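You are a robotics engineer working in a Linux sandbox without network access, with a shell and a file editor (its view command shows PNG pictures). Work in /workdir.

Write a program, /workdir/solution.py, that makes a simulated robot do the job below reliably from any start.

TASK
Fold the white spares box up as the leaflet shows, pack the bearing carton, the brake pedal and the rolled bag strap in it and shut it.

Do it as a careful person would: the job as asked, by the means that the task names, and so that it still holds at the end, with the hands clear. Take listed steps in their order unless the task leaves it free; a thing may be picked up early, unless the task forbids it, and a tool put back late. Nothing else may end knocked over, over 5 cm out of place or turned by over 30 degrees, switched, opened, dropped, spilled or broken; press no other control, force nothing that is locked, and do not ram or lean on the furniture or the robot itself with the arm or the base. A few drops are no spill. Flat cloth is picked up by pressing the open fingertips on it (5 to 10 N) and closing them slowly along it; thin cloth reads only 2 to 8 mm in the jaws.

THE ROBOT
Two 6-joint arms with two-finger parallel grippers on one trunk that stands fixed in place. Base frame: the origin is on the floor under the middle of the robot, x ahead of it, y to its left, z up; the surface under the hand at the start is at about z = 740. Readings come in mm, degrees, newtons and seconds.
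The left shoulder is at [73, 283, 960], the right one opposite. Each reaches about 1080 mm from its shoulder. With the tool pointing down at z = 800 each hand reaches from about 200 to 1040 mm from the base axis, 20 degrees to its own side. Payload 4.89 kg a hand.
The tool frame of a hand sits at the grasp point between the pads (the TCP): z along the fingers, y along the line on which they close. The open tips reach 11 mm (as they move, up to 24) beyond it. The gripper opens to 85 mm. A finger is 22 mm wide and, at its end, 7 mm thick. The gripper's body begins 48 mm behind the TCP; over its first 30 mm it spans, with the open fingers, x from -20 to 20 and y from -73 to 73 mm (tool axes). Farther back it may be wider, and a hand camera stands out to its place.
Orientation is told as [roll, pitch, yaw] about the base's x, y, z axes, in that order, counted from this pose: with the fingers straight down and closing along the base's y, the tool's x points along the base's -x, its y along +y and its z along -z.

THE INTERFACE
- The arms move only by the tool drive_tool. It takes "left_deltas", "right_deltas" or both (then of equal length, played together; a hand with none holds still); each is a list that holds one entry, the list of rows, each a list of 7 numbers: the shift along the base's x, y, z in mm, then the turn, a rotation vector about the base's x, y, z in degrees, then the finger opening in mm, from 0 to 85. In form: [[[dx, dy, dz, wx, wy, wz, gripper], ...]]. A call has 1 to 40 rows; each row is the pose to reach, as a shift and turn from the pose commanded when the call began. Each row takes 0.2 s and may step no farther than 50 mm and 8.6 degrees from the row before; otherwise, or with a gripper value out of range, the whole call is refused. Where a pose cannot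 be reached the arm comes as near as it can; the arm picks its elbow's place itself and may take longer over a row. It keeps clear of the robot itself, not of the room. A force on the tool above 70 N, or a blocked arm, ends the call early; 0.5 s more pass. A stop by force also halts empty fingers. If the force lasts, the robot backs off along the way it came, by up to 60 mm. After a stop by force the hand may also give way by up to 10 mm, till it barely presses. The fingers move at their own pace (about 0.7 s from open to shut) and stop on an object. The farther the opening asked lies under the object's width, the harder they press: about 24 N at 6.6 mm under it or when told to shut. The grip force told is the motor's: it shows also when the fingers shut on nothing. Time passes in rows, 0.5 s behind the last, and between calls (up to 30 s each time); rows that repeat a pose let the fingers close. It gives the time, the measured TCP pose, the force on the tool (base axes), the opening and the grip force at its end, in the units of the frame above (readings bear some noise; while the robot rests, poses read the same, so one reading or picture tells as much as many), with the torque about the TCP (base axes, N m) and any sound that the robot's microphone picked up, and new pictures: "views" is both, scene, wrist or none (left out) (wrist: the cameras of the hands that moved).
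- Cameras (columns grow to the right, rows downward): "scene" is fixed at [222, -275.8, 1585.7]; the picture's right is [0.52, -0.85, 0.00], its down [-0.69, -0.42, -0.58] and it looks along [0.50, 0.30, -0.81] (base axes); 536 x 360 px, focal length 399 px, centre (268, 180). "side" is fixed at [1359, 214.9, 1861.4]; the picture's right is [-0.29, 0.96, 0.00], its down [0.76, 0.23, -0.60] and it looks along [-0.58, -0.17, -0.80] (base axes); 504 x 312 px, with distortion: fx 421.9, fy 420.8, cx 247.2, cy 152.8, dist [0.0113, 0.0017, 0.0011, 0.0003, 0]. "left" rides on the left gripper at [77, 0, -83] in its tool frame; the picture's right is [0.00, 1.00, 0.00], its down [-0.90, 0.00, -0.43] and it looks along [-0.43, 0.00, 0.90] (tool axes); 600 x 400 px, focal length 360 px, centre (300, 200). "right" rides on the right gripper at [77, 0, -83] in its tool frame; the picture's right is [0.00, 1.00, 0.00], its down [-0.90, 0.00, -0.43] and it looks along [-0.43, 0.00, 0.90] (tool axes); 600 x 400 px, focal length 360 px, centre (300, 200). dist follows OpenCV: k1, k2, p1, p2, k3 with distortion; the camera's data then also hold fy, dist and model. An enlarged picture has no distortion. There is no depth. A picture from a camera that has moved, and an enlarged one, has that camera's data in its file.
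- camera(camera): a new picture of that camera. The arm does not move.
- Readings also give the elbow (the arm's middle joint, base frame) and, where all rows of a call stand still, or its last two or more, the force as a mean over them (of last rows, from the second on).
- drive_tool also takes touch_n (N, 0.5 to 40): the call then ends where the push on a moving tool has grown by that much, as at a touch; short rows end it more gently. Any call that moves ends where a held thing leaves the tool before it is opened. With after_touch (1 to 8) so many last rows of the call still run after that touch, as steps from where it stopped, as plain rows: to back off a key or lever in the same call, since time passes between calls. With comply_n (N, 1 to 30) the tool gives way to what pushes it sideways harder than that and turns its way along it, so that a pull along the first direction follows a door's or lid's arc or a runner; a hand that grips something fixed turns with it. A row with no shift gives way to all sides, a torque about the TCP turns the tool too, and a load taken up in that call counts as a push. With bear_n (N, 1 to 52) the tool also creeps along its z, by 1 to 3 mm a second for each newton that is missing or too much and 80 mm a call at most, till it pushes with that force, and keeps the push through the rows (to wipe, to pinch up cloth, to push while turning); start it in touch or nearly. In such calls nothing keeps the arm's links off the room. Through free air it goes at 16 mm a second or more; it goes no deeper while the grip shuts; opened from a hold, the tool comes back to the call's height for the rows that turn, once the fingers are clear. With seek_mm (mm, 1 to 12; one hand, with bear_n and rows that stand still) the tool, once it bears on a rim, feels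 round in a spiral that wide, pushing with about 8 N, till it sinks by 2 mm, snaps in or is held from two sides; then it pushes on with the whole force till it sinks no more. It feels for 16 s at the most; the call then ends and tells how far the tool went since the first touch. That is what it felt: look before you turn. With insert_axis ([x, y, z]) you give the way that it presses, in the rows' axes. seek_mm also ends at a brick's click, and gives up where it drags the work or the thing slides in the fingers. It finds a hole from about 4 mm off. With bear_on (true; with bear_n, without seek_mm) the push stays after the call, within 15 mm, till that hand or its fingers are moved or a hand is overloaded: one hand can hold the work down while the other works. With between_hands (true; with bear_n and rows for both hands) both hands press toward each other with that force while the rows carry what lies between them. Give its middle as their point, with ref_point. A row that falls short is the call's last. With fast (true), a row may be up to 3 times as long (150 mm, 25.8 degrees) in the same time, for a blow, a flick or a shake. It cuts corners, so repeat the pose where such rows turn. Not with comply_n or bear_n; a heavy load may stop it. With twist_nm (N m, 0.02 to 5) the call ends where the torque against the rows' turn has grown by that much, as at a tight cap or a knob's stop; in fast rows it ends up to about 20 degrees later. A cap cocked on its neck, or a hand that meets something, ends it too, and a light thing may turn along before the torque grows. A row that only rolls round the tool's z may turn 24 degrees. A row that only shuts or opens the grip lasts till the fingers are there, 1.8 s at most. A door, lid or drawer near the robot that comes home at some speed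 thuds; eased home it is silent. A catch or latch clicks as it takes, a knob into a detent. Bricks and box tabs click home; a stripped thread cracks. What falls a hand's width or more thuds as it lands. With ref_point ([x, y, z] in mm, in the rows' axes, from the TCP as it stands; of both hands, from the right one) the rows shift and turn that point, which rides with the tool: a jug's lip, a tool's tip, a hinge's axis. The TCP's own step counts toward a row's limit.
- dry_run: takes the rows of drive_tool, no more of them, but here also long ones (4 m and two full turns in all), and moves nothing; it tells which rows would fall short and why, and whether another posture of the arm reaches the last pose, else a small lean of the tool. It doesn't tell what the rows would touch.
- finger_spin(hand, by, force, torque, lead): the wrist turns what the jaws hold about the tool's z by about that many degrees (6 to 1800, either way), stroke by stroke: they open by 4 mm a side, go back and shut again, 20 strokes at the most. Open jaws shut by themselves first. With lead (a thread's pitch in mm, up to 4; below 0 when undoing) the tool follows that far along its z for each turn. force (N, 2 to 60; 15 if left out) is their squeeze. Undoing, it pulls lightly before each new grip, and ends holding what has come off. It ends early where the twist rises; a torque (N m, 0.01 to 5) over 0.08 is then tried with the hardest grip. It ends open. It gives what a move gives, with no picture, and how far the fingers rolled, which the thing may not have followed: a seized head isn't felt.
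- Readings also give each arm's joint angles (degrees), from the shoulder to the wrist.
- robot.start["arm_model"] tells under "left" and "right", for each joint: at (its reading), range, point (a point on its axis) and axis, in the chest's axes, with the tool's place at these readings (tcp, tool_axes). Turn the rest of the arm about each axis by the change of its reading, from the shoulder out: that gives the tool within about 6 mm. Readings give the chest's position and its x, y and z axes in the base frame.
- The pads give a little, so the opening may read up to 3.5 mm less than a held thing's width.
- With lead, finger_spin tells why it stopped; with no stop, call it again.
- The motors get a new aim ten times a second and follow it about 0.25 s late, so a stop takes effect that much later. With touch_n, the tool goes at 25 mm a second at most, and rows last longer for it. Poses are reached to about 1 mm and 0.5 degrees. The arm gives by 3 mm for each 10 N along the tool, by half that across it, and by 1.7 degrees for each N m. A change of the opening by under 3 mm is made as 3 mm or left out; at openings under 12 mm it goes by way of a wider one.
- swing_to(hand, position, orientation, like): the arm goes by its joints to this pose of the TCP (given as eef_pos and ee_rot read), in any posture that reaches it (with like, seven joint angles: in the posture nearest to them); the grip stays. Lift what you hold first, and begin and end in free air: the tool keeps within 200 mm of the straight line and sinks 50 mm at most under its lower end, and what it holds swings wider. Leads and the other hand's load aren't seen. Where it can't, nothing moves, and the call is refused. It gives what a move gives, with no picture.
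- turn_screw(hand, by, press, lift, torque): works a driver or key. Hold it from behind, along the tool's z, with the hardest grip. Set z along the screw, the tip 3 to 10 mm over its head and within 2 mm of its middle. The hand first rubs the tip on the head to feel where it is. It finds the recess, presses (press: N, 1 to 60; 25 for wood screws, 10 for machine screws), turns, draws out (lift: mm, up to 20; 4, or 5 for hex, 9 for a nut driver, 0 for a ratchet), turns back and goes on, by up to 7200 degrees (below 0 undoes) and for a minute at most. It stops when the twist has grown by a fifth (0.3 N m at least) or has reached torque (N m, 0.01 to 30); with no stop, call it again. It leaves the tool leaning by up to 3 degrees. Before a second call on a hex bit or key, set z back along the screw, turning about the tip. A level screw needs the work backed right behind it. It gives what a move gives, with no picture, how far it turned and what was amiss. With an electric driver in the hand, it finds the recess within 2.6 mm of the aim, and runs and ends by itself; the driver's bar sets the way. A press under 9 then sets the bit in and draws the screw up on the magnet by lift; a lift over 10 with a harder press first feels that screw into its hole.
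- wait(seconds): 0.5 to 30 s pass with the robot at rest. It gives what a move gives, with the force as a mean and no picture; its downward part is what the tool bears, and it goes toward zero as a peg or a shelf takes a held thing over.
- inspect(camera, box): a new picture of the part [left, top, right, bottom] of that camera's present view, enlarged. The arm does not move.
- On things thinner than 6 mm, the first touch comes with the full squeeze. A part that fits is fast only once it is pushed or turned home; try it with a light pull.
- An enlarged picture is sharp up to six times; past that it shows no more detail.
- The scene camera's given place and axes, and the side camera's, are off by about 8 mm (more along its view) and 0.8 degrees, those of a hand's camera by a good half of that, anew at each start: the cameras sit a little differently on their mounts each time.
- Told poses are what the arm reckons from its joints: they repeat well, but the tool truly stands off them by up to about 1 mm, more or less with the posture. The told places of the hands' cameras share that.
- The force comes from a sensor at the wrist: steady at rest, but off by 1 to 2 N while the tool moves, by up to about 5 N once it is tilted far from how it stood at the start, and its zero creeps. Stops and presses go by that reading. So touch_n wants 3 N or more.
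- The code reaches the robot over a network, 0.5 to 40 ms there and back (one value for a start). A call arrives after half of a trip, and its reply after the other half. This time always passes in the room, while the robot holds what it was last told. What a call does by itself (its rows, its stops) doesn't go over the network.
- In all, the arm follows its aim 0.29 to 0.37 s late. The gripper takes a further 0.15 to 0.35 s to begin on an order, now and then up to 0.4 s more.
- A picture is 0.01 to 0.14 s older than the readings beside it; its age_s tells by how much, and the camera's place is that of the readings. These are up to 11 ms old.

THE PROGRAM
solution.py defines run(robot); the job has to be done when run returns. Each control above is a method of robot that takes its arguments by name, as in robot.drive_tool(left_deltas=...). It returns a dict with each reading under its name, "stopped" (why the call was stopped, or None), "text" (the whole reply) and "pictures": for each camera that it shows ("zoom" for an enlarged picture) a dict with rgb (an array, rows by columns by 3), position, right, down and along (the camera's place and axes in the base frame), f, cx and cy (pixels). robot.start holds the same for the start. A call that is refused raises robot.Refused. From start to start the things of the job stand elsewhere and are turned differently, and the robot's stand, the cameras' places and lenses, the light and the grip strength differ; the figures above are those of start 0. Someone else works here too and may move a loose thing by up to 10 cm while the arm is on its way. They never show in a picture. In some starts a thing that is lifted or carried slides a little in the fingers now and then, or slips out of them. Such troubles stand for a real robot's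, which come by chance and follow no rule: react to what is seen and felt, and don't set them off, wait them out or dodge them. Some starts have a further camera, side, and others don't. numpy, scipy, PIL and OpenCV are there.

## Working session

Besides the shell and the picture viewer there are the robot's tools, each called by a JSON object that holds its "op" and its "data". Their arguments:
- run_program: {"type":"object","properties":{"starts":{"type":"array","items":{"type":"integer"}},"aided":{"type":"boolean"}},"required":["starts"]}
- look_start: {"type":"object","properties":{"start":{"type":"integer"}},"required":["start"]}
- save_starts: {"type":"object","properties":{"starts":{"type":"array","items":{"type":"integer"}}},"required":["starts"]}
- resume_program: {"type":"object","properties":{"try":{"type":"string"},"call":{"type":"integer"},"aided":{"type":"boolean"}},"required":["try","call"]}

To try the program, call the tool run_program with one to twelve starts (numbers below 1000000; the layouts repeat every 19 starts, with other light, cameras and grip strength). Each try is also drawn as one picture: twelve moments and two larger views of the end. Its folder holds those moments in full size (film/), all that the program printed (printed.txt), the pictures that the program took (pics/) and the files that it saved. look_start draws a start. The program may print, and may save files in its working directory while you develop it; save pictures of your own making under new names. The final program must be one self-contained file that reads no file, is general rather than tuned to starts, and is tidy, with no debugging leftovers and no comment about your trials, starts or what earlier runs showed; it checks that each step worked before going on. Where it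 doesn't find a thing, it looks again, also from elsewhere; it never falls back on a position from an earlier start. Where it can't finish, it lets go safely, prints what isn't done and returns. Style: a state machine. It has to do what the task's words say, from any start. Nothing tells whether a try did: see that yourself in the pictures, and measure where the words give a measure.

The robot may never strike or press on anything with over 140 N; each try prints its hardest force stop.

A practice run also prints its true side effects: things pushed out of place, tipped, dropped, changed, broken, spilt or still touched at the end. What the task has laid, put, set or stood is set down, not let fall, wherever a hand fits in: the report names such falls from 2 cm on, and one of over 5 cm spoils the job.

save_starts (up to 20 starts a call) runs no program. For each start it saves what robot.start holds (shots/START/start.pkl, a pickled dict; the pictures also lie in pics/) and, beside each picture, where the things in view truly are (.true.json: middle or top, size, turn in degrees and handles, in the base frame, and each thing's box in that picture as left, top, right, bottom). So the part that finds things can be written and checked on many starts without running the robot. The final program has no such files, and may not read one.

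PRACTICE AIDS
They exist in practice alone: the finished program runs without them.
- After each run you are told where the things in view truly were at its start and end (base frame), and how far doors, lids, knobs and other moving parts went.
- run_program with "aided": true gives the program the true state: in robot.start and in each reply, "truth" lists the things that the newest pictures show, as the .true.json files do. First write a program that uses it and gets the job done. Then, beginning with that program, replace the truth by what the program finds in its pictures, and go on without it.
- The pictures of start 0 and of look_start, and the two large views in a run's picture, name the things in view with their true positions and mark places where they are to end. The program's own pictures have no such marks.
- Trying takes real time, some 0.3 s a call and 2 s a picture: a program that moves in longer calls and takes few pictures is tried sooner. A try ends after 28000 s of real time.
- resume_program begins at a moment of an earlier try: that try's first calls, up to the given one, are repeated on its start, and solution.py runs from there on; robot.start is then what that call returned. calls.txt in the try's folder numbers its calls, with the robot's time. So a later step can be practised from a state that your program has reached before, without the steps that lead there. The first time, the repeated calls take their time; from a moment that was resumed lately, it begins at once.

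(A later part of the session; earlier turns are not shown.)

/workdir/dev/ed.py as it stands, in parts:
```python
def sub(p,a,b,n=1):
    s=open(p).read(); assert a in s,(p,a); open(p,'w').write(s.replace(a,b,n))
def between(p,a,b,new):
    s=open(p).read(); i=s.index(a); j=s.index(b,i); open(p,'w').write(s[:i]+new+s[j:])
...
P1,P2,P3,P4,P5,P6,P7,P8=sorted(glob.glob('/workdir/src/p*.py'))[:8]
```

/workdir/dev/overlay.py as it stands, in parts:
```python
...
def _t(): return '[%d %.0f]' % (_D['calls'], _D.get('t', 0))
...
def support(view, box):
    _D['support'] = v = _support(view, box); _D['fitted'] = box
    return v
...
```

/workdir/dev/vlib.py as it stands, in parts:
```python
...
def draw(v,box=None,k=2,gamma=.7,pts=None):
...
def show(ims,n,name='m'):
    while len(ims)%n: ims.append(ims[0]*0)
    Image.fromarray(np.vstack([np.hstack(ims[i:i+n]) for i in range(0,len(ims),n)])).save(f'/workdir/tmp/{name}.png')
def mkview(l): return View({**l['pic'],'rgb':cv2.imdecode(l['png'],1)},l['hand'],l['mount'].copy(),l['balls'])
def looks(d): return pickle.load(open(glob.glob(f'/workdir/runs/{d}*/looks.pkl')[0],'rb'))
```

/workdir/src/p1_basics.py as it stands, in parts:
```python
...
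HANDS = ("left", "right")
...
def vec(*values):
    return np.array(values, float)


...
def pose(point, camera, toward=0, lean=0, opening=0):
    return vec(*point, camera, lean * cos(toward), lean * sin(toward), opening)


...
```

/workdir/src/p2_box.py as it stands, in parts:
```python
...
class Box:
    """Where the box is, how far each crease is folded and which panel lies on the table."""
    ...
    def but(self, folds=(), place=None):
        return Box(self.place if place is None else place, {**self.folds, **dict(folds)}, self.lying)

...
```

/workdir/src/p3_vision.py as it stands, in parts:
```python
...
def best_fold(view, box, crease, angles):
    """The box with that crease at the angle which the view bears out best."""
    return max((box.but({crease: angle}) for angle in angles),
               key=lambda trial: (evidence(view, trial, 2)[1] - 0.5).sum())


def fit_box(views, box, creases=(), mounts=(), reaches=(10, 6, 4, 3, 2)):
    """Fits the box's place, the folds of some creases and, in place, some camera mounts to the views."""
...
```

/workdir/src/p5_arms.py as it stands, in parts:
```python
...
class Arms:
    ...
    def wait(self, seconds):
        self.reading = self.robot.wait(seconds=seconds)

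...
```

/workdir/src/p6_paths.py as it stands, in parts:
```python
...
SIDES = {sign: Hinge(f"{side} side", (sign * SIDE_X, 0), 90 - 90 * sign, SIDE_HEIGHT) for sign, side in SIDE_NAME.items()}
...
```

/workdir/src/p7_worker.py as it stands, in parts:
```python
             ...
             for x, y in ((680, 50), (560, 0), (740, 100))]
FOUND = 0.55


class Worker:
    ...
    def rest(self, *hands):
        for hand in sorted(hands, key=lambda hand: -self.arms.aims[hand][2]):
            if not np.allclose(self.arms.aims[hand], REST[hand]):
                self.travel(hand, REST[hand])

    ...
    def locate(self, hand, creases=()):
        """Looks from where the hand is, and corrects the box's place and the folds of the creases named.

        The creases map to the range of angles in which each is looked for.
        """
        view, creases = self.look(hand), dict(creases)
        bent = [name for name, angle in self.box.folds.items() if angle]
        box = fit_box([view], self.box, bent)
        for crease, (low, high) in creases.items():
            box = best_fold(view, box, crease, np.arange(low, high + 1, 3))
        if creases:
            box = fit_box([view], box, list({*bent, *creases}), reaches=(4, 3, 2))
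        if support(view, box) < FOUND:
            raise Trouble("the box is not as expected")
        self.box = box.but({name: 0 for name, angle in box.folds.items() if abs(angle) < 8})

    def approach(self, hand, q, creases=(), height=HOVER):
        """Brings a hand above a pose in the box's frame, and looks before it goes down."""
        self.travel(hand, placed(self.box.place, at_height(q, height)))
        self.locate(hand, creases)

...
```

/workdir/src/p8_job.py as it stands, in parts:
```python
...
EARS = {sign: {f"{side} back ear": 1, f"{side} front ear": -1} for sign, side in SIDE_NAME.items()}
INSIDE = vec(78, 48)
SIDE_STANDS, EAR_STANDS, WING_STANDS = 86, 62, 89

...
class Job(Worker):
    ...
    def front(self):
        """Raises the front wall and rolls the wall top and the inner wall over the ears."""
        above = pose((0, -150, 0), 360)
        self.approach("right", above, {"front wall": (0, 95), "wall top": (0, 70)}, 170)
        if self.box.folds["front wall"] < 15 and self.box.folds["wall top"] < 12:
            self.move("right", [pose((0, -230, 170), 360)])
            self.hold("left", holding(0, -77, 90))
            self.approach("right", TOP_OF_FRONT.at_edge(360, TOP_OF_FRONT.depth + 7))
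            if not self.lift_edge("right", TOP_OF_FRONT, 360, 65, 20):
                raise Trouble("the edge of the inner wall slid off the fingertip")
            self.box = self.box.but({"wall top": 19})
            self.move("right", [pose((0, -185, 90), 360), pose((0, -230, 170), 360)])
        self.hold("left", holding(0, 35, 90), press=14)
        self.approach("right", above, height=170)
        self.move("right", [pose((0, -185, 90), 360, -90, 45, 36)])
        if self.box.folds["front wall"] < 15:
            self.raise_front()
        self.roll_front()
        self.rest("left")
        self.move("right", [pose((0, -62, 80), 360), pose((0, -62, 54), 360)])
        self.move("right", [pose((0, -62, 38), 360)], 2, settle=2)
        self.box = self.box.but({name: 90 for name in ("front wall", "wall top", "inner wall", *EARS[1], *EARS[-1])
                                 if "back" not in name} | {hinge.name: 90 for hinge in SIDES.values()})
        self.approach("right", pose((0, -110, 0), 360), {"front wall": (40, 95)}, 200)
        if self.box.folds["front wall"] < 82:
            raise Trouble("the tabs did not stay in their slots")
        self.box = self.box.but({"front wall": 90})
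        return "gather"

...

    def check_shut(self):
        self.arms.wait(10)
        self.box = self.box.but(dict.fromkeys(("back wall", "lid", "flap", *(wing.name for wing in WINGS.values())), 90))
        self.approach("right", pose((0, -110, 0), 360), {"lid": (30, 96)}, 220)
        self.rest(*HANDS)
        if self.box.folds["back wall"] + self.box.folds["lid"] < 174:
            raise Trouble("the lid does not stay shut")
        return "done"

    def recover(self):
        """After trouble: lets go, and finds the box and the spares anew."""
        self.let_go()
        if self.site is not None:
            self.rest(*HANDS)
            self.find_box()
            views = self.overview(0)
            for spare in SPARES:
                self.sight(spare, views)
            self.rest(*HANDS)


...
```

```bash
cd /workdir && cat dev/overlay.py dev/build.sh dev/vlib.py dev/tr.py dev/ed.py dev/maps.py dev/mont.py; ls runs | tail -5; ls runs/032*
```

```text
# ================================================================ DEV OVERLAY
import sys, pickle as _pk, glob as _gl, time as _tm, os as _os
np.set_printoptions(precision=1, suppress=True, linewidth=220)
_D = dict(calls=0, truth={}, looks=[], states=[], state='', robot=None, n=0)
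def _short(k): return ''.join(w[0] for w in k.split()) if ' ' in k else k[:2]
def _folds(f): return ' '.join('%s%.0f' % (_short(k), v) for k, v in sorted(f.items()) if abs(v) > 2)
def _t(): return '[%d %.0f]' % (_D['calls'], _D.get('t', 0))
class _Robot:
    def __init__(s, r): s.r, s.start, s.Refused = r, r.start, r.Refused
    def __getattr__(s, k):
        def call(**a):
            _D['calls'] += 1
            r = getattr(s.r, k)(**a)
            _D['t'] = r.get('t', _D.get('t', 0))
            if r.get('truth'): _D['truth'] = {t['name'].replace('white spares box ', '').replace('lid ', ''): t for t in r['truth']}
            if r.get('stopped') and not (a.get('touch_n') and 'left the tool' not in r['stopped']): print(_t(), 'STOP', r['stopped'][:110])
            for ln in r['text'].split('\n'):
                if 'sound' in ln.lower() or 'short' in ln.lower(): print(_t(), '>>', ln[:160])
            if k == 'drive_tool':
                _D.setdefault('trace', []).append((_D['calls'], _D['state'], {x: r[x] for x in r if x not in ('pictures', 'truth')} | {'folds': _folds({k: t['now'] for k, t in _D['truth'].items() if 'now' in t and k in PANELS})}))
            return r
        return call
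def _truth(box):
    T = _D['truth']
    if 'white spares box' not in T: return ''
    b = T['white spares box']
    d = seen_from(box.place, vec(*b['centre']))
    return '| true d%s yaw%+.1f %s' % (d[:2], wrap(b['yaw'] - box.place[2]), _folds({k: t['now'] for k, t in T.items() if 'now' in t and k in PANELS}))
_look = Worker.look
def look(s, hand):
    pic = s.arms.picture(hand); balls = s.arms.balls()
    _D['looks'].append(dict(call=_D['calls'], state=_D['state'], hand=hand, pic={k: v for k, v in pic.items() if k != 'rgb'}, png=cv2.imencode('.png', pic['rgb'])[1], balls=balls,
                            mount=s.mounts[hand].copy(), box=s.box and (s.box.place.copy(), dict(s.box.folds), s.box.lying), truth=_D['truth'], whites=dict(s.whites)))
    return View(pic, hand, s.mounts[hand], balls)
Worker.look = look
_support = support
def support(view, box):
    _D['support'] = v = _support(view, box); _D['fitted'] = box
    return v
_locate = Worker.locate
def locate(s, hand, creases=(), **k):
    before = s.box.place.copy()
    try: return _locate(s, hand, creases, **k)
    finally:
        b = _D['fitted']; _D['looks'][-1]['creases'] = dict(creases)
        print(_t(), 'loc#%d' % (len(_D['looks']) - 1), hand[0], 's%.2f' % _D['support'], b.place - before, _folds({c: b.folds[c] for c in creases}), _truth(b) if _VERBOSE or _D['support'] < FOUND else '')
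Worker.locate = locate
_move = Worker.move
def move(s, hand, path, *a, **k):
    if sys._getframe(1).f_code.co_name not in _SPLIT: return _move(s, hand, path, *a, **k)
    for q in path: r = _move(s, hand, [q], *a, **k)
    return r
Worker.move = move
def _after(name, text):
    f = getattr(Job, name)
    def g(s, *a, **k):
        try: r = f(s, *a, **k)
        except Trouble: r = 'TROUBLE'; raise
        finally: print(_t(), name, text(s, r, *a, **k))
        return r
    setattr(Job, name, g)
_after('hold', lambda s, r, h, q, **k: f'{h[0]} F{s.force(h)} at{unplaced(s.box.place, s.arms.pose(h))[:3] - q[:3]}')
_after('lift_edge', lambda s, r, h, hinge, *a: f'{h[0]} {hinge.name} {r} level {s.levels[h]:.1f}')
_after('take', lambda s, r, h, sp, w, a, b: f'{h[0]} {sp.name} {a[:6].round()} -> {b[:4].round()} now {s.spares[sp]} {r or ""}')
_after('roll_front', lambda s, r: r or '')
def _state(name):
    f = getattr(Job, name)
    def g(s):
        _D['state'] = name; c = _tm.process_time()
        if name == _STOP_AT: raise SystemExit
        r = f(s)
        if name == 'survey':
            print('box', s.box.place, _truth(s.box), 'site', s.site, 'mounts', *s.mounts.values(), 'spares', *s.spares.values())
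            _pk.dump((s.table.__dict__, s.box.place, {sp.name: p for sp, p in s.spares.items()}), open('layout.pkl', 'wb'))
        if name != 'recover':
            s.arms.wait(0.5); d = dict(s.__dict__); arms = d.pop('arms')
            d['spares'] = {sp.name: p for sp, p in s.spares.items()}; d['table'] = s.table.__dict__; d['box'] = (s.box.place, s.box.folds, s.box.lying)
            _D['states'].append(_pk.dumps((arms.reading['t'], arms.reading['left_eef_pos'], arms.reading['right_eef_pos'], arms.aims, r, _D['calls'], d)))
        print(_t(), '=====', name, '->', r, 'cpu%.0f' % (_tm.process_time() - c))
        return r
    setattr(Job, name, g)
for _n in [*STILL_TO_DO, 'recover']: _state(_n)
_init = Job.__init__
def init(s, robot):
    _init(s, robot); st = robot.start
    if st['t'] > 0:
        for f in sorted(_gl.glob('/workdir/runs/*/states.pkl'), reverse=True):
            for blob in _pk.load(open(f, 'rb')):
                t, pl, pr, aims, nxt, calls, d = _pk.loads(blob)
                if abs(t - st['t']) < 3 and np.allclose(np.r_[pl, pr], np.r_[st['left_eef_pos'], st['right_eef_pos']], atol=.6) and (not _FROM or _FROM in f):
                    s.__dict__.update(d); s.arms.aims = aims; s.box = Box(*d['box']); s.table = Table.__new__(Table); s.table.__dict__ = d['table']
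                    s.spares = {sp: d['spares'][sp.name] for sp in SPARES}; _D['calls'] = calls
                    print('resumed', f, nxt); Job.survey = lambda s: nxt
                    return
        raise SystemExit('no saved state')
Job.__init__ = init
_run = run
def run(robot):
    try: _run(_Robot(robot))
    except SystemExit as e: print('exit', e)
    finally:
        _pk.dump(_D['looks'], open('looks.pkl', 'wb')); _pk.dump(_D['states'], open('states.pkl', 'wb')); _pk.dump(_D.get('trace', []), open('trace.pkl', 'wb'))
#!/bin/bash
# build.sh clean | build.sh [verbose(0/1)] [stop_at] [attempts] [resume-from dir]
cd /workdir; cat src/p*.py > solution.py
if [ "$1" != clean ]; then
  printf '\n_VERBOSE=%s; _STOP_AT="%s"; MOST_ATTEMPTS=%s; _FROM="%s"; _SPLIT="%s".split()\n' "${1:-1}" "$2" "${3:-MOST_ATTEMPTS}" "$4" "$SPLIT" >> solution.py; cat dev/overlay.py >> solution.py
fi
python3 -c "
import ast;ast.parse(open('solution.py').read());exec(open('solution.py').read())"; wc -l solution.py
import sys, pickle, time, glob
sys.path.insert(0,'/workdir/dev')
import os
for f in sorted(glob.glob('/workdir/src/p*.py')): exec(compile(open(f).read(), f, 'exec'))
from PIL import Image
np.set_printoptions(precision=2, suppress=True, linewidth=200)
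def own_pose(p):
    A=np.array([p['right'],p['down'],p['along']]).T
    C=np.array([[0,1,0],unit(vec(-.9,0,-.43)),unit(vec(-.43,0,.9))]).T
    R=A@C.T; t=np.array(p['position'])-R@vec(77,0,-83)
    up=-R[:,2]; lean=unit(up[:2])*np.degrees(np.arccos(min(1,up[2]))); x=(turn(vec(lean[1],-lean[0],0))@R)[:,0]
    return vec(*(t+TIP*R[:,2]),bearing(x),*lean,85)
def survey(s):
    P,T,T0=pickle.load(open(glob.glob(f'/workdir/runs/027_start{s}/survey.pkl')[0],'rb'))
    M={h:np.zeros(6) for h in HANDS}
    return [View(p,p['hand'],M[p['hand']],arm_balls(p['hand'],own_pose(p))) for p in P],M,T
def draw(v,box=None,k=2,gamma=.7,pts=None):
    im=(np.clip(v.rgb/max(120,np.percentile(v.rgb,99)),0,1)**gamma*255*(.6+.4*v.open[...,None])).astype(np.uint8)
    im=cv2.resize(im,None,fx=k,fy=k,interpolation=cv2.INTER_CUBIC)
    if box is not None:
        n,px,nr=white_edges(v,box); o,c=find_edges(v,px,nr,1.5); s=v.sees(px)
        for p,cc in zip(px[s],c[s]): cv2.circle(im,tuple(int(x) for x in ((p+.5)*k-.5)*16),20,(0,200,0) if cc>.5 else (255,0,0),-1,cv2.LINE_AA,4)
    if pts is not None:
        for p in v.project(pts): cv2.circle(im,tuple(int(x) for x in ((p+.5)*k-.5)*16),20,(255,255,0),-1,cv2.LINE_AA,4)
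    return im
def show(ims,n,name='m'):
    while len(ims)%n: ims.append(ims[0]*0)
    Image.fromarray(np.vstack([np.hstack(ims[i:i+n]) for i in range(0,len(ims),n)])).save(f'/workdir/tmp/{name}.png')
def mkview(l): return View({**l['pic'],'rgb':cv2.imdecode(l['png'],1)},l['hand'],l['mount'].copy(),l['balls'])
def looks(d): return pickle.load(open(glob.glob(f'/workdir/runs/{d}*/looks.pkl')[0],'rb'))
# tr.py run first last : trace of drive calls in the box frame
exec(open('/workdir/dev/vlib.py').read())
d=glob.glob(f'/workdir/runs/{sys.argv[1]}*')[0]; K=pickle.load(open(d+'/looks.pkl','rb'))
A=Arms.__new__(Arms)
for c,st,r in pickle.load(open(d+'/trace.pkl','rb')):
    if int(sys.argv[2])<=c<=int(sys.argv[3]):
        nx=[l for l in K if l['call']>c and l['box']] or K[-1:]; pl=nx[0]['box'][0]; A.reading=r
        print(c,'%.0f'%r['t'],*[' '.join(f"{h[0]}{unplaced(pl,A.pose(h))[[0,1,2,4,5]].round(1)} F{(A.force(h)@turn(Z*pl[2])).round(1)} o{r[h+'_opening']:.1f} g{r[h+'_grip_force']:.0f}".split()) for h in HANDS if A.pose(h)[2]<900 and h[0] in (sys.argv+['lr'])[4]],(r['stopped'] or '')[:30],' '.join(w for w in r.get('folds','').split() if 'be' not in w))
def sub(p,a,b,n=1):
    s=open(p).read(); assert a in s,(p,a); open(p,'w').write(s.replace(a,b,n))
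def between(p,a,b,new):
    s=open(p).read(); i=s.index(a); j=s.index(b,i); open(p,'w').write(s[:i]+new+s[j:])
import glob
P1,P2,P3,P4,P5,P6,P7,P8=sorted(glob.glob('/workdir/src/p*.py'))[:8]
# draw real table maps from runs (latest per layout) and refresh tmp/layouts.pkl
exec(open('/workdir/dev/vlib.py').read())
L=pickle.load(open('/workdir/tmp/layouts.pkl','rb')); R={}
for f in sorted(glob.glob('/workdir/runs/*/layout.pkl')): R[int(f.split('start')[1].split('/')[0])%19]=f
for n,f in R.items(): L[n]=pickle.load(open(f,'rb'))
pickle.dump(L,open('/workdir/tmp/layouts.pkl','wb'))
def views(d,state=None):
    return [mkview(l) for l in pickle.load(open(d+'/looks.pkl','rb')) if state in (None,l['state'])]
ims=[]
for n in [int(a) for a in sys.argv[1:]] or sorted(R):
    t=Table.__new__(Table); t.__dict__=L[n][0]
    im=np.zeros(MAP_POINTS.shape,np.uint8)
    for v in views(os.path.dirname(R[n]),'survey')[::-1]:
        px=v.project(MAP_POINTS); k=v.sees(px); im[k]=(np.clip(sample(v.rgb,px)[k]/255,0,1)**.6*255)
    im[abs(t.to_edge)<5]=(0,255,0); im[abs(t.to_things)<5]=(255,0,0); im[t.to_things<0]//=2
    h=cv2.convexHull(np.int32((Box(choose_site(t)).points('corners')[:,:2]-MAP_CORNER)/CELL)); cv2.polylines(im,[h],True,(0,255,255),1)
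    im=np.ascontiguousarray(im.transpose(1,0,2)[::-1,::-1][40:,20:300]); cv2.putText(im,str(n),(5,20),0,.6,(255,255,0)); ims.append(im)
if len(ims)<5: ims=[cv2.resize(i,None,fx=2,fy=2) for i in ims]
show(ims,min(5,len(ims)))
import sys
from PIL import Image, ImageDraw
import numpy as np
fs=sys.argv[2:]; n=int(sys.argv[1])
ims=[Image.open(f).convert('RGB') for f in fs]
w=max(i.width for i in ims); h=max(i.height for i in ims)
W=Image.new('RGB',(w*n,h*((len(ims)+n-1)//n)))
for k,(i,f) in enumerate(zip(ims,fs)):
    a=np.array(i)/255.; i=Image.fromarray((a**0.7*255).astype(np.uint8))
    ImageDraw.Draw(i).text((4,4),f.split('/')[-1],fill=(255,255,0)); W.paste(i,(k%n*w,k//n*h))
W.save('/workdir/tmp/m.png')
028_start1
029_start1
030_start1
031_start1
032_start1
calls.txt
film
film.png
looks.pkl
pics
printed.txt
solution.py
states.pkl
trace.pkl
```

View /workdir/runs/032_start1/film.png

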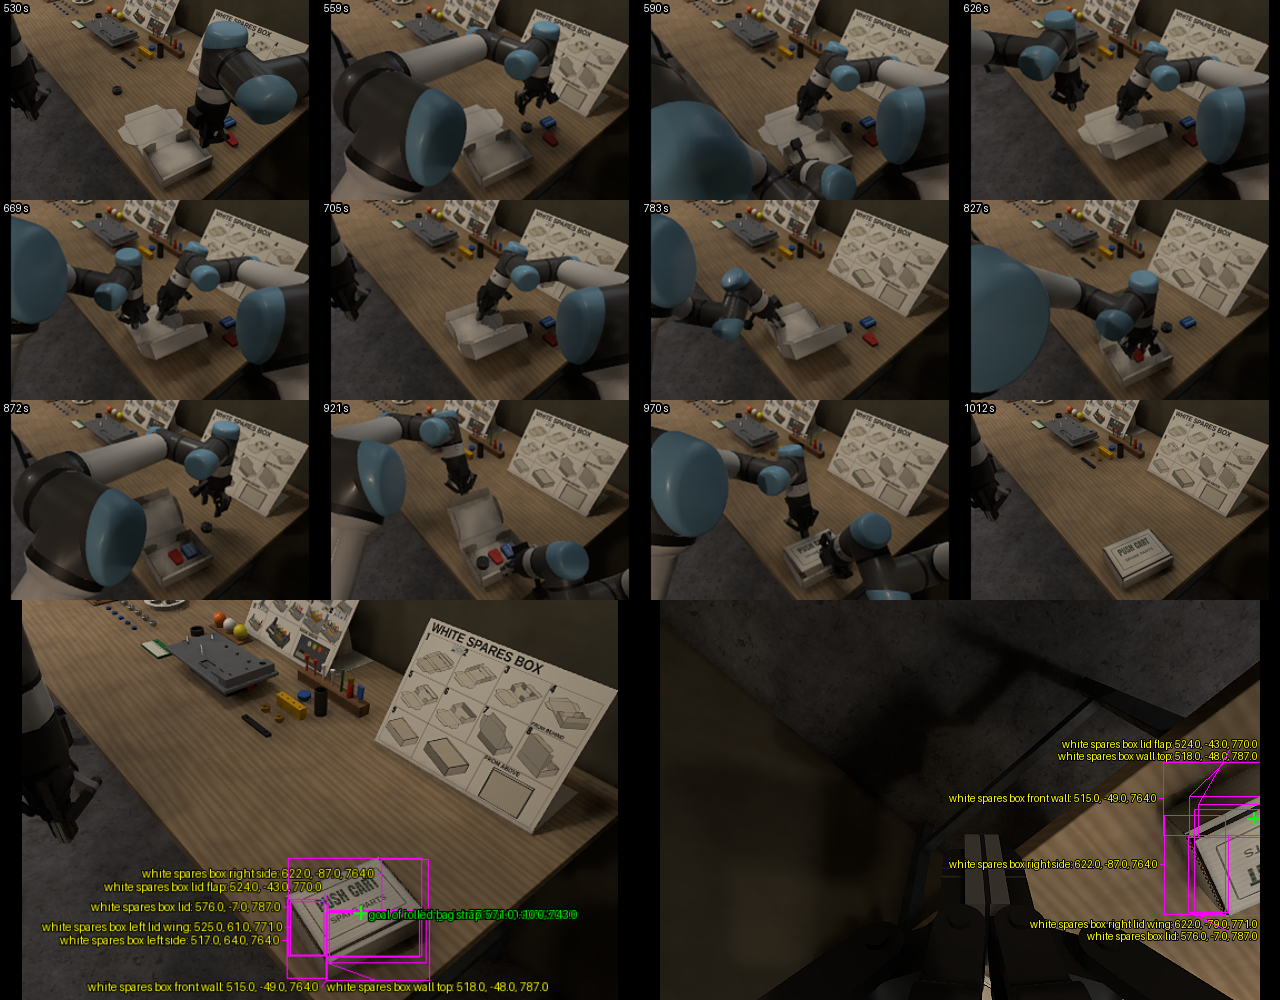

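```bash
cd /workdir && python3 dev/tr.py 032 393 450; tail -12 runs/032_start1/printed.txt
```

```text
394 908 r[ 0.2 -61.9 112.1 0.1 -35. ] F[-0.4 -1.3 -0.3] o0.0 g32  bw43 fw89 iw91 lfe90 ls90 lw99 rs89 wt88
397 910 r[ -0.1 -61.8 111. -0. -35. ] F[-0.4 -1.1 -0.2] o0.0 g31  bw43 fw89 iw91 lfe90 ls90 rs89 rw98 wt88
398 913 r[ 0. -62.6 51.9 -0. -34.9] F[-0.6 -2.1 0. ] o0.0 g29 stopped in row 14 (right hand) bw43 fw89 iw91 lfe90 ls90 rs89 rw98 wt88
399 914 r[ -0.4 -60.2 51.9 -0. -35.3] F[-0.3 -9.8 17.5] o0.0 g29  bw43 fw91 iw91 lfe90 ls90 rs89 rw98 wt88
400 915 r[ 0. -61.3 51.6 0. -35.6] F[-0.7 -3.1 15.8] o0.0 g29  bw43 fw90 iw91 lfe90 ls90 rs89 rw98 wt88
401 921 l[ -0.5 219.4 83.2 0. 28.1] F[-0.8 1.1 0.3] o0.0 g32 r[ 0.1 -61.3 51.4 0. -35.6] F[-0.5 -3.4 15.4] o0.0 g29  fl50 fw90 iw91 lfe90 ls90 lw99 rs89 rw98 wt88
402 922 l[ -0.3 193.5 84.5 -0. 28. ] F[-0.8 0.7 -0.3] o0.0 g31 r[ 0.1 -61.3 51.3 0. -35.6] F[-0.6 -3.1 15. ] o0.0 g30  bw43 fl50 fw90 iw91 lfe90 ls90 lw99 rs89 rw98 wt88
403 923 l[ 0.2 184.3 95.6 -0. 28. ] F[-1.1 1.1 0. ] o0.0 g32 r[ 0.1 -61.3 51.3 0. -35.6] F[-1.1 -4.1 15.1] o0.0 g29  bw46 fl50 fw90 iw91 lfe90 ls90 lw99 rs89 rw98 wt88
404 924 l[ -0.6 174.6 104.6 -0. 28. ] F[-0.9 0.3 -0.5] o0.0 g29 r[ 0.1 -61.3 51.3 0. -35.6] F[-0.7 -3.5 14.6] o0.0 g29  bw50 fl50 fw90 iw91 lfe90 ls90 lw99 rs89 rw98 wt88
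405 925 l[ 0.2 164. 113.3 -0. 28. ] F[-1.1 0.9 0.3] o0.0 g29 r[ 0.2 -61.4 51.3 0. -35.6] F[-0.7 -3.2 14.8] o0.0 g29  bw54 fl50 fw90 iw91 lfe90 ls90 lw99 rs89 rw98 wt88
406 926 l[ -0.1 153.6 120.6 -0. 28. ] F[-0.5 0.6 1.1] o0.0 g29 r[ 0.2 -61.4 51.3 0. -35.6] F[-1. -3.2 14.9] o0.0 g29  bw58 fl50 fw90 iw91 lfe90 ls90 lw99 rs89 rw98 wt88
407 927 l[ 0.2 141.5 126.9 0. 27.9] F[-0.3 1.3 0.3] o0.0 g29 r[ 0.2 -61.4 51.3 0. -35.6] F[-0.7 -3.4 14.8] o0.0 g29  bw63 fl50 fw90 iw91 lfe90 ls90 lw99 rs89 rw98 wt88
408 928 l[ -0.1 128.9 133.2 0. 28. ] F[-0.8 1.1 -1.4] o0.0 g29 r[ 0.2 -61.4 51.3 0. -35.6] F[-0.8 -3.3 14.6] o0.0 g29  bw68 fl50 fw90 iw91 lfe90 ls90 lw99 li2 rs89 rw98 wt88
409 929 l[ 0.1 115.9 136.6 -0. 28. ] F[-0.8 0.7 -0.4] o0.0 g28 r[ 0.2 -61.4 51.3 0. -35.6] F[-0.4 -3.5 15.4] o0.0 g29  bw72 fl50 fw90 iw91 lfe90 ls90 lw99 li3 rs89 rw98 wt88
410 930 l[ -0.1 102.8 140.2 0. 28. ] F[-0.9 0.3 0. ] o0.0 g28 r[ 0.2 -61.4 51.2 0. -35.6] F[-0.7 -3.8 15. ] o0.0 g29  bw77 fl50 fw90 iw91 lfe90 ls90 lw99 li4 rs89 rw98 wt88
411 931 l[ -0.3 90.4 141.6 -0. 28. ] F[-0.8 1.9 -0.2] o0.0 g28 r[ 0.2 -61.4 51.2 0. -35.6] F[-0.2 -3.3 14.7] o0.0 g29  bw82 fl50 fw90 iw91 lfe90 ls90 lw99 li4 rs89 rw98 wt88
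412 932 l[ -0. 75.8 143.1 -0. 28. ] F[-0.6 1.5 0.4] o0.0 g29 r[ 0.2 -61.4 51.2 0. -35.6] F[-0.4 -3.5 14.5] o0.0 g28  bw87 fl50 fw90 iw91 lfe90 ls90 lw99 li5 rs89 rw98 wt88
413 933 l[ -0.1 76. 143.1 -0. 28. ] F[-0.6 1.2 0.3] o0.0 g29 r[ 0.2 -61.4 51.2 0. -35.6] F[-0.7 -3.4 14.4] o0.0 g29  bw87 fl50 fw90 iw91 lfe90 ls90 lw99 li5 rs89 rw98 wt88
414 934 l[ -0.4 67.4 139.5 -0. 28. ] F[-0.8 1.1 -0.3] o0.0 g29 r[ 0.2 -61.4 51.2 0. -35.6] F[-0.6 -3.1 14.3] o0.0 g29  bw90 fl50 fw90 iw91 lfe90 ls90 lw99 li6 rs89 rw98 wt88
415 936 l[ -0.4 59.3 135.2 -0. 28. ] F[-0.9 1.7 0.5] o0.0 g29 r[ 0.2 -61.4 51.2 0. -35.6] F[-0.3 -3.8 14.8] o0.0 g28  bw90 fl50 fw90 iw91 lfe90 ls90 lw99 li10 rs89 rw98 wt88
416 936 l[ -0.1 51.1 131.9 -0. 28. ] F[-0.2 1.5 1.2] o0.0 g29 r[ 0.2 -61.4 51.2 0. -35.6] F[-0.8 -3.8 14.8] o0.0 g29  bw91 fl50 fw90 iw91 lfe90 ls90 lw99 li15 rs89 rw98 wt88
417 937 l[ 0.2 43.6 128.6 0. 28. ] F[-1.4 2.7 1.6] o0.0 g29 r[ 0.2 -61.4 51.1 0. -35.6] F[-0.8 -3.2 14.7] o0.0 g29  bw91 fl50 fw90 iw91 lfe90 ls90 lw99 li20 rs89 rw98 wt88
418 938 l[ -0.1 37.7 123.5 -0. 28. ] F[-0.8 1.8 1.3] o0.0 g29 r[ 0.2 -61.4 51.1 0. -35.6] F[-0.7 -3.7 14.7] o0.0 g29  bw91 fl50 fw90 iw91 lfe90 ls90 lw99 li25 rs89 rw98 wt88
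419 939 l[ -0.2 32. 117.7 -0. 28. ] F[-0.6 2.2 1.1] o0.0 g29 r[ 0.2 -61.4 51.1 0. -35.6] F[-0.6 -3.5 14.6] o0.0 g29  bw91 fl50 fw90 iw91 lfe90 ls90 lw99 li30 rs89 rw98 wt88
420 940 l[ -0.2 27.2 110.7 -0. 28. ] F[-1.8 1.7 2.5] o0.0 g29 r[ 0.2 -61.4 51.1 -0.1 -35.6] F[-0.7 -4.2 14.2] o0.0 g29  bw91 fl50 fw90 iw91 lfe90 ls90 lw99 li35 rs89 rw98 wt88
421 941 l[ -0.1 23.5 104.5 -0. 28.1] F[-0.9 1.5 2.3] o0.0 g30 r[ 0.2 -61.4 51.1 0. -35.6] F[-0.7 -3.8 14.9] o0.0 g29  bw91 fl50 fw90 iw91 lfe90 lw99 li40 rw98 wt88
422 941 l[-0.1 19.9 97.5 -0. 28.1] F[-0.2 1.5 1.7] o0.0 g29 r[ 0.2 -61.4 51.1 -0.1 -35.6] F[-0.6 -3.9 14.6] o0.0 g29  bw91 fl50 fw90 iw91 lfe90 lw99 li45 rw98 wt88
423 942 l[-0.1 17.4 90.8 -0. 28.1] F[-0.9 1.6 2.3] o0.0 g29 r[ 0.2 -61.4 51.1 0. -35.6] F[-0.5 -3.5 14.3] o0.0 g29  bw91 fl50 fw90 iw91 lfe90 lw99 li50 rw98 wt88
424 943 l[-0.2 17.5 90.4 -0. 28.1] F[-0.6 1.3 2. ] o0.0 g29 r[ 0.1 -61.7 55.9 -0. -35. ] F[-0.4 -1.3 -0.5] o0.0 g31  bw90 fl50 fw89 iw91 lfe90 lw99 li50 rw98 wt88
425 944 l[-0.2 17.6 90.4 -0. 28. ] F[-0.7 2. 1.1] o0.0 g29 r[ 0.1 -129.9 68.4 0.1 -35.1] F[-0.5 -1.6 -0.6] o0.0 g32  bw91 fl50 fw89 iw91 lfe90 lw99 li50 rw98 wt88
426 948 l[-0.2 17.5 90.4 -0. 28.1] F[-1.2 1.6 1.8] o0.0 g29 r[ -0.1 -129.7 128.6 0. -15. ] F[-0.4 -1.4 -0.4] o48.1 g0  bw90 fl50 fw89 iw91 lw99 li50 rs89 rw98 wt88
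427 949 l[ 0.1 16.2 83.9 -0. 28.1] F[-1.2 0.4 2.4] o0.0 g29 r[ -0.1 -129.7 128.5 0.1 -15. ] F[-0.5 -1.5 -0.1] o48.1 g0  bw90 fl50 fw89 iw91 lw99 li55 rs89 rw98 wt88
428 949 l[ 0.2 14.2 77.1 -0. 28.1] F[-0.5 0.8 2.8] o0.0 g29 r[ -0.1 -129.7 128.5 0.1 -15. ] F[-0.3 -1.7 0.1] o48.1 g0  bw90 fl50 fw89 iw91 lw99 li60 rs89 rw98 wt88
429 952 l[ 0.1 14.4 77.1 -0. 28.1] F[-0.4 0.5 2.6] o0.0 g29 r[ -0.3 -39.7 124.5 0.4 -12. ] F[ 0.6 -1.8 -0.4] o44.8 g0  bw90 fl50 fw89 iw91 lw99 li60 rs89 rw98 wt88
430 954 l[ 0.3 14.1 76.2 -0. 28. ] F[-0.6 0.3 0.6] o0.0 g31 r[ -0.3 -40.2 94.7 0.3 -11.9] F[-0.1 -2. 0.9] o44.8 g1  bw90 fl58 fw89 iw91 lfe90 lw99 li63 rw98 wt88
431 956 l[-0.2 24.6 92.8 -0. 28. ] F[-0.7 0.5 -1. ] o0.0 g32 r[ -0.3 -40.1 94.7 0.3 -12. ] F[ 0.1 -1.9 0.6] o44.8 g1  bw90 fl58 fw89 iw91 lfe90 lw99 li63 rw98 wt88
432 958 l[-0.5 94.7 61.4 0. 20. ] F[-0.4 -0.1 0.3] o0.0 g30 r[ -0.3 -40.1 94.7 0.3 -12. ] F[ 0.2 -1.3 1. ] o44.8 g0  bw90 fl58 fw89 iw91 lfe90 lw99 li63 rw98 wt88
433 959 l[ 0.3 94.2 28. -0.1 20. ] F[-0.8 0.2 0.4] o0.0 g31 r[ -0.3 -40.1 94.7 0.3 -12. ] F[-0.1 -1.7 0.8] o44.8 g0  bw90 fl58 fw89 iw91 lfe90 lw99 li63 rw98 wt88
434 960 l[ 0.1 77.6 28.2 -0.1 19.9] F[-0.6 2. -0.3] o0.0 g28 r[ -0.3 -40.2 94.7 0.3 -11.9] F[ 0.3 -1.8 0.9] o44.8 g1  bw90 fl58 fw89 iw91 lfe90 lw99 li63 rw98 wt88
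435 962 l[ 0.1 77.7 28.1 -0.1 19.9] F[-0.4 2.6 -0.5] o0.0 g29 r[ 0.2 -39.9 88.5 0.3 -11.8] F[-0.2 -3.7 1.8] o42.4 g1  bw90 fl69 fw89 iw91 lfe90 lw99 li64 rw98 wt88
436 964 l[ 0.1 78.3 28.1 -0.1 19.8] F[-1. 5.1 -0.4] o0.0 g29 r[ -0.4 -36.8 81.8 0.2 -13.3] F[-0.6 -5.1 2. ] o37.3 g2  bw88 fl87 fw89 iw91 lfe90 lw99 li68 rw98 wt88
437 965 l[-0. 78.6 28. 0. 19.7] F[-0.8 5.8 -0.2] o0.0 g29 r[ -0.1 -35.4 77.3 0.2 -22. ] F[ 0. -6.1 1.6] o32.7 g2  bw85 fl100 fw89 iw91 lfe90 lw99 li73 rw98 wt88
438 967 l[-0. 78. 28. 0. 19.8] F[-0.8 4.2 -0.2] o0.0 g28 r[ 0.3 -39.5 65.1 0. -28.3] F[-0.3 -5. 0.8] o32.4 g2  bw86 fl99 fw89 iw91 lfe90 lw99 li79 rw98 wt88
439 968 l[ 0. 77.9 28.1 0. 19.9] F[-0.4 3.8 -0.4] o0.0 g29 r[ 0.1 -40.7 57.2 -0.1 -31.8] F[ 0.2 -5.2 3.2] o32.4 g1  bw86 fl99 fw89 iw91 lfe90 lw98 li82 rw98 wt88
440 970 l[ 0.2 77.1 28. -0.1 20. ] F[-0.8 1.1 -0.2] o0.0 g31 r[ -0.4 -49.5 51.3 0.1 -25.2] F[-0.2 -1.8 0.1] o54.0 g0  bw86 fl92 fw89 iw91 lfe90 lw98 li82 rw98 wt88
441 972 l[ 0.2 77.1 28.1 -0.1 20. ] F[-1.1 0.7 -0.5] o0.0 g31 r[ 0.4 -50.1 42.9 0.1 -25.4] F[-0.2 -1.5 2. ] o54.0 g0  bw87 fl91 fw89 iw91 lfe90 lw98 li87 rw98 wt88
442 973 l[ 0.2 77.1 28.1 -0.1 20. ] F[-0.9 0.8 -0.3] o0.0 g31 r[ 0.3 -50.9 34.2 0.1 -25.3] F[-0.1 -1.7 1.4] o54.0 g1  bw87 fl88 fw89 iw91 lfe90 lw98 li92 rw97 wt88
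444 985 l[ 0.2 77.1 28. -0.1 20. ] F[-0.6 1. -0.1] o0.0 g32 r[ 0.3 -50.8 98.4 0.1 -25.2] F[ 0.2 -1.6 -0.7] o54.0 g0  bw87 fl88 fw89 iw91 lfe90 lw98 li92 rw97 wt88
445 986 l[-0.3 94.6 28.1 -0.1 20. ] F[-0.4 1. -0.2] o0.0 g31 r[ 0.3 -50.8 98.5 0.1 -25.2] F[-0. -1.8 -0.8] o54.0 g0  bw87 fl88 fw89 iw91 lfe90 lw98 li92 rw97 wt88
446 991 r[ 0.2 -50.8 98.5 0.1 -25.2] F[-0.3 -2.1 -1. ] o54.0 g0  bw87 fl88 fw89 iw91 lfe90 ls90 lw98 li92 rs89 rw97 wt88
449 1005  bw87 fl88 fw89 iw91 lfe90 ls90 lw98 li92 rs89 rw97 wt88
[357 834] take l brake pedal [ 676. -196.  743.  214.    0.    0.] -> [578.  -7. 746. 215.] now [578.3  -7.7  34. ] 
[370 863] take r bearing carton [ 762. -194.  743.  216.    0.    0.] -> [606. -48. 746. 305.] now [609.  -48.6 -56. ] 
[383 890] take l rolled bag strap [ 724. -112.  743.  125.    0.    0.] -> [549.  35. 746. 125.] now [549.   35.1   4.5] 
[387 897] loc#18 r s0.85 [ 0.4 -0.4  0.2] bw45 | true d[-1.3 -2.1] yaw-0.8 fl50 fw89 iw91 lbe86 lfe90 ls90 lw99 rs89 rw98 wt88
[390 899] ===== pack -> shut cpu2
[393 904] loc#20 r s0.95 [-1.3  1.2 -0.4] bw41 li2 | true d[ 0.4 -1.7] yaw-0.4 fw89 iw91 lbe86 lfe90 ls90 lw99 rbe85 rs89 rw98 wt88
[396 909] loc#21 r s0.74 [ 1.3 -1.   0.2]  | true d[-1.1 -2.2] yaw-0.5 bw43 fw89 iw91 lbe86 lfe90 ls90 lw99 rbe85 rs89 wt88
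[400 915] hold r F[-0.7 -3.1 15.8] at[ 0.   0.7 -1. ]
[447 992] ===== shut -> check_shut cpu1
[451 1006] loc#22 r s0.96 [0.8 0.4 0.2] li85 | true d[-0.8 -5.9] yaw+0.2 bw87 fl88 fw89 iw91 lfe90 ls90 lw98 li92 rs89 rw97 wt88
[453 1012] ===== check_shut -> done cpu0
The box is folded, packed and shut.
```

```bash
cd /workdir && cat > tmp/a.py <<'E'
exec(open('/workdir/dev/vlib.py').read())
K=looks('032'); l=K[22]; v=mkview(l); b=Box(*l['box'])
f=fit_box([v],b,[n for n,a in b.folds.items() if a])
print(f.place-b.place,{k:round(x) for k,x in f.folds.items()})
show([draw(v),draw(v,f)],1)
E
python3 tmp/a.py
```

```text
[ 1.68 -0.83  0.28] {'base': 0, 'front wall': 100, 'wall top': 94, 'inner wall': 96, 'back wall': 93, 'lid': 84, 'flap': 95, 'right side': 84, 'right front ear': 93, 'right back ear': 89, 'right wing': 90, 'left side': 89, 'left front ear': 93, 'left back ear': 87, 'left wing': 90}
```

View /workdir/tmp/m.png

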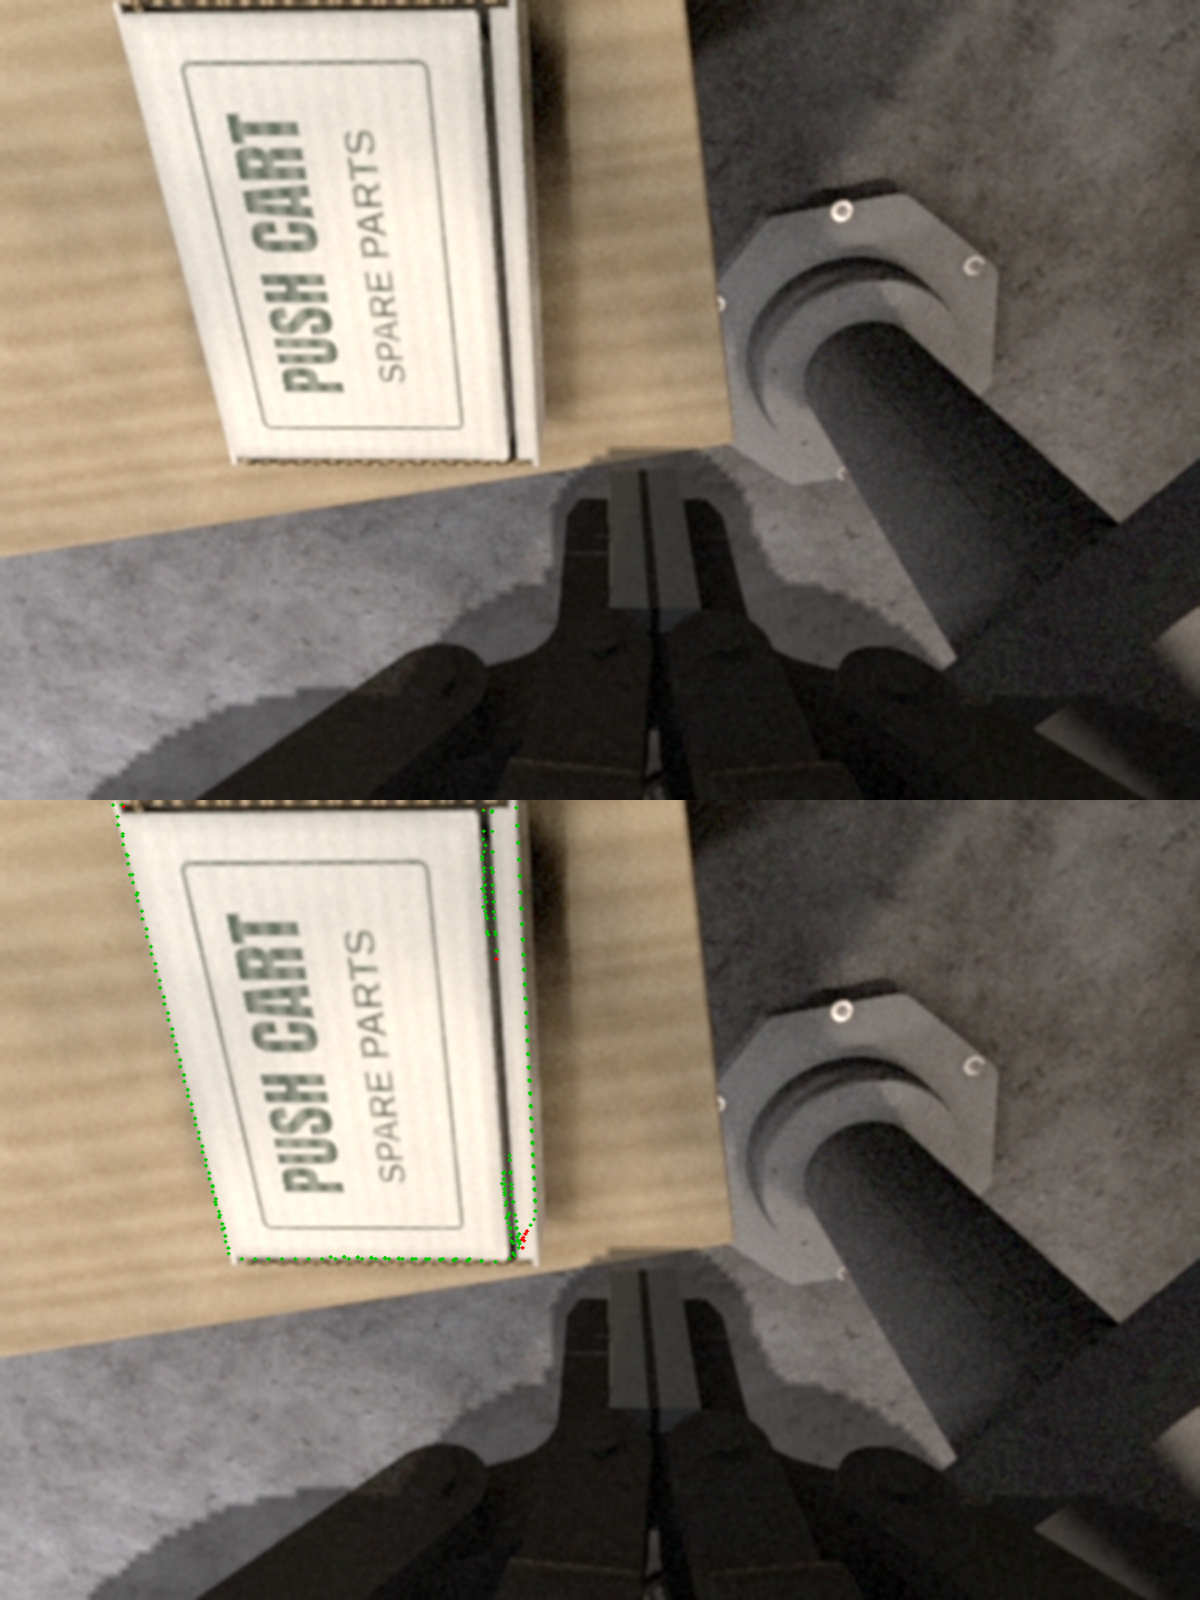

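```bash
cd /workdir && cat > tmp/e.py <<'E'
exec(open('/workdir/dev/ed.py').read())
sub(P7,'''        The creases map to the range of angles in which each is looked for.
''','''        The creases map to the range of angles in which each is looked for. Flat and locked ones are left alone.
''')
sub(P7,"bent = [name for name, angle in self.box.folds.items() if angle]","bent = [name for name, angle in self.box.folds.items() if angle not in (0, LOCKED)]")
sub(P7,"FOUND = 0.55\n","FOUND = 0.55\nLOCKED = 90\n")
sub(P8,'''        self.box = self.box.but({name: 90 for name in ("front wall", "wall top", "inner wall", *EARS[1], *EARS[-1])
                                 if "back" not in name} | {hinge.name: 90 for hinge in SIDES.values()})
''','''        self.box = self.box.but(dict.fromkeys(TRAY_CREASES, LOCKED))
''')
sub(P8,'''self.box.but({"front wall": 90})''','''self.box.but({"front wall": LOCKED})''')
sub(P8,'''INSIDE = vec(78, 48)
''','''TRAY_CREASES = "front wall", "wall top", "inner wall", "left side", "right side", "left front ear", "right front ear"
LID_CREASES = "back wall", "lid", "flap", "left wing", "right wing", "left back ear", "right back ear"
INSIDE = vec(78, 48)
''')
between(P8,'    def check_shut','    def recover','''    def check_shut(self):
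        self.arms.wait(10)
        self.box = self.box.but(dict.fromkeys(LID_CREASES, LOCKED))
        self.approach("right", pose((40, -60, 0), 360), {"lid": (30, 96), "back wall": (45, 93)}, 220)
        self.rest(*HANDS)
        return "done" if self.box.folds["back wall"] + self.box.folds["lid"] > 175 else "shut"

''')
p='/workdir/dev/overlay.py'
sub(p,"def _short(k)","""_print = print
def print(*a):
    with open('log.txt', 'a') as f: _print(*a, file=f)
    if str(a[0]).startswith(('Trouble', 'Not done', 'The box', 'exit')): _print(_t(), *a)
def _short(k)""")
E
python3 tmp/e.py; cat > tmp/a.py <<'E'
exec(open('/workdir/dev/vlib.py').read())
K=looks('032'); l=K[22]; v=mkview(l); b=Box(*l['box']).but(dict.fromkeys(TRAY_CREASES+LID_CREASES,90))
f=fit_box([v],b,[]); print(f.place-b.place,support(v,f))
for c,(lo,hi) in {"lid": (30, 96), "back wall": (45, 93)}.items(): f=best_fold(v,f,c,np.arange(lo,hi+1,3))
f=fit_box([v],f,['lid','back wall'],reaches=(4,3,2))
print(f.place-b.place,{k:round(x) for k,x in f.folds.items() if x!=90},support(v,f))
E
python3 tmp/a.py; dev/build.sh 1
```

```text
[-0.91 -1.09  0.4 ] 0.98416084
[0.71 0.3  0.33] {'base': 0, 'back wall': 93, 'lid': 85} 0.96603334
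1734 solution.py
```

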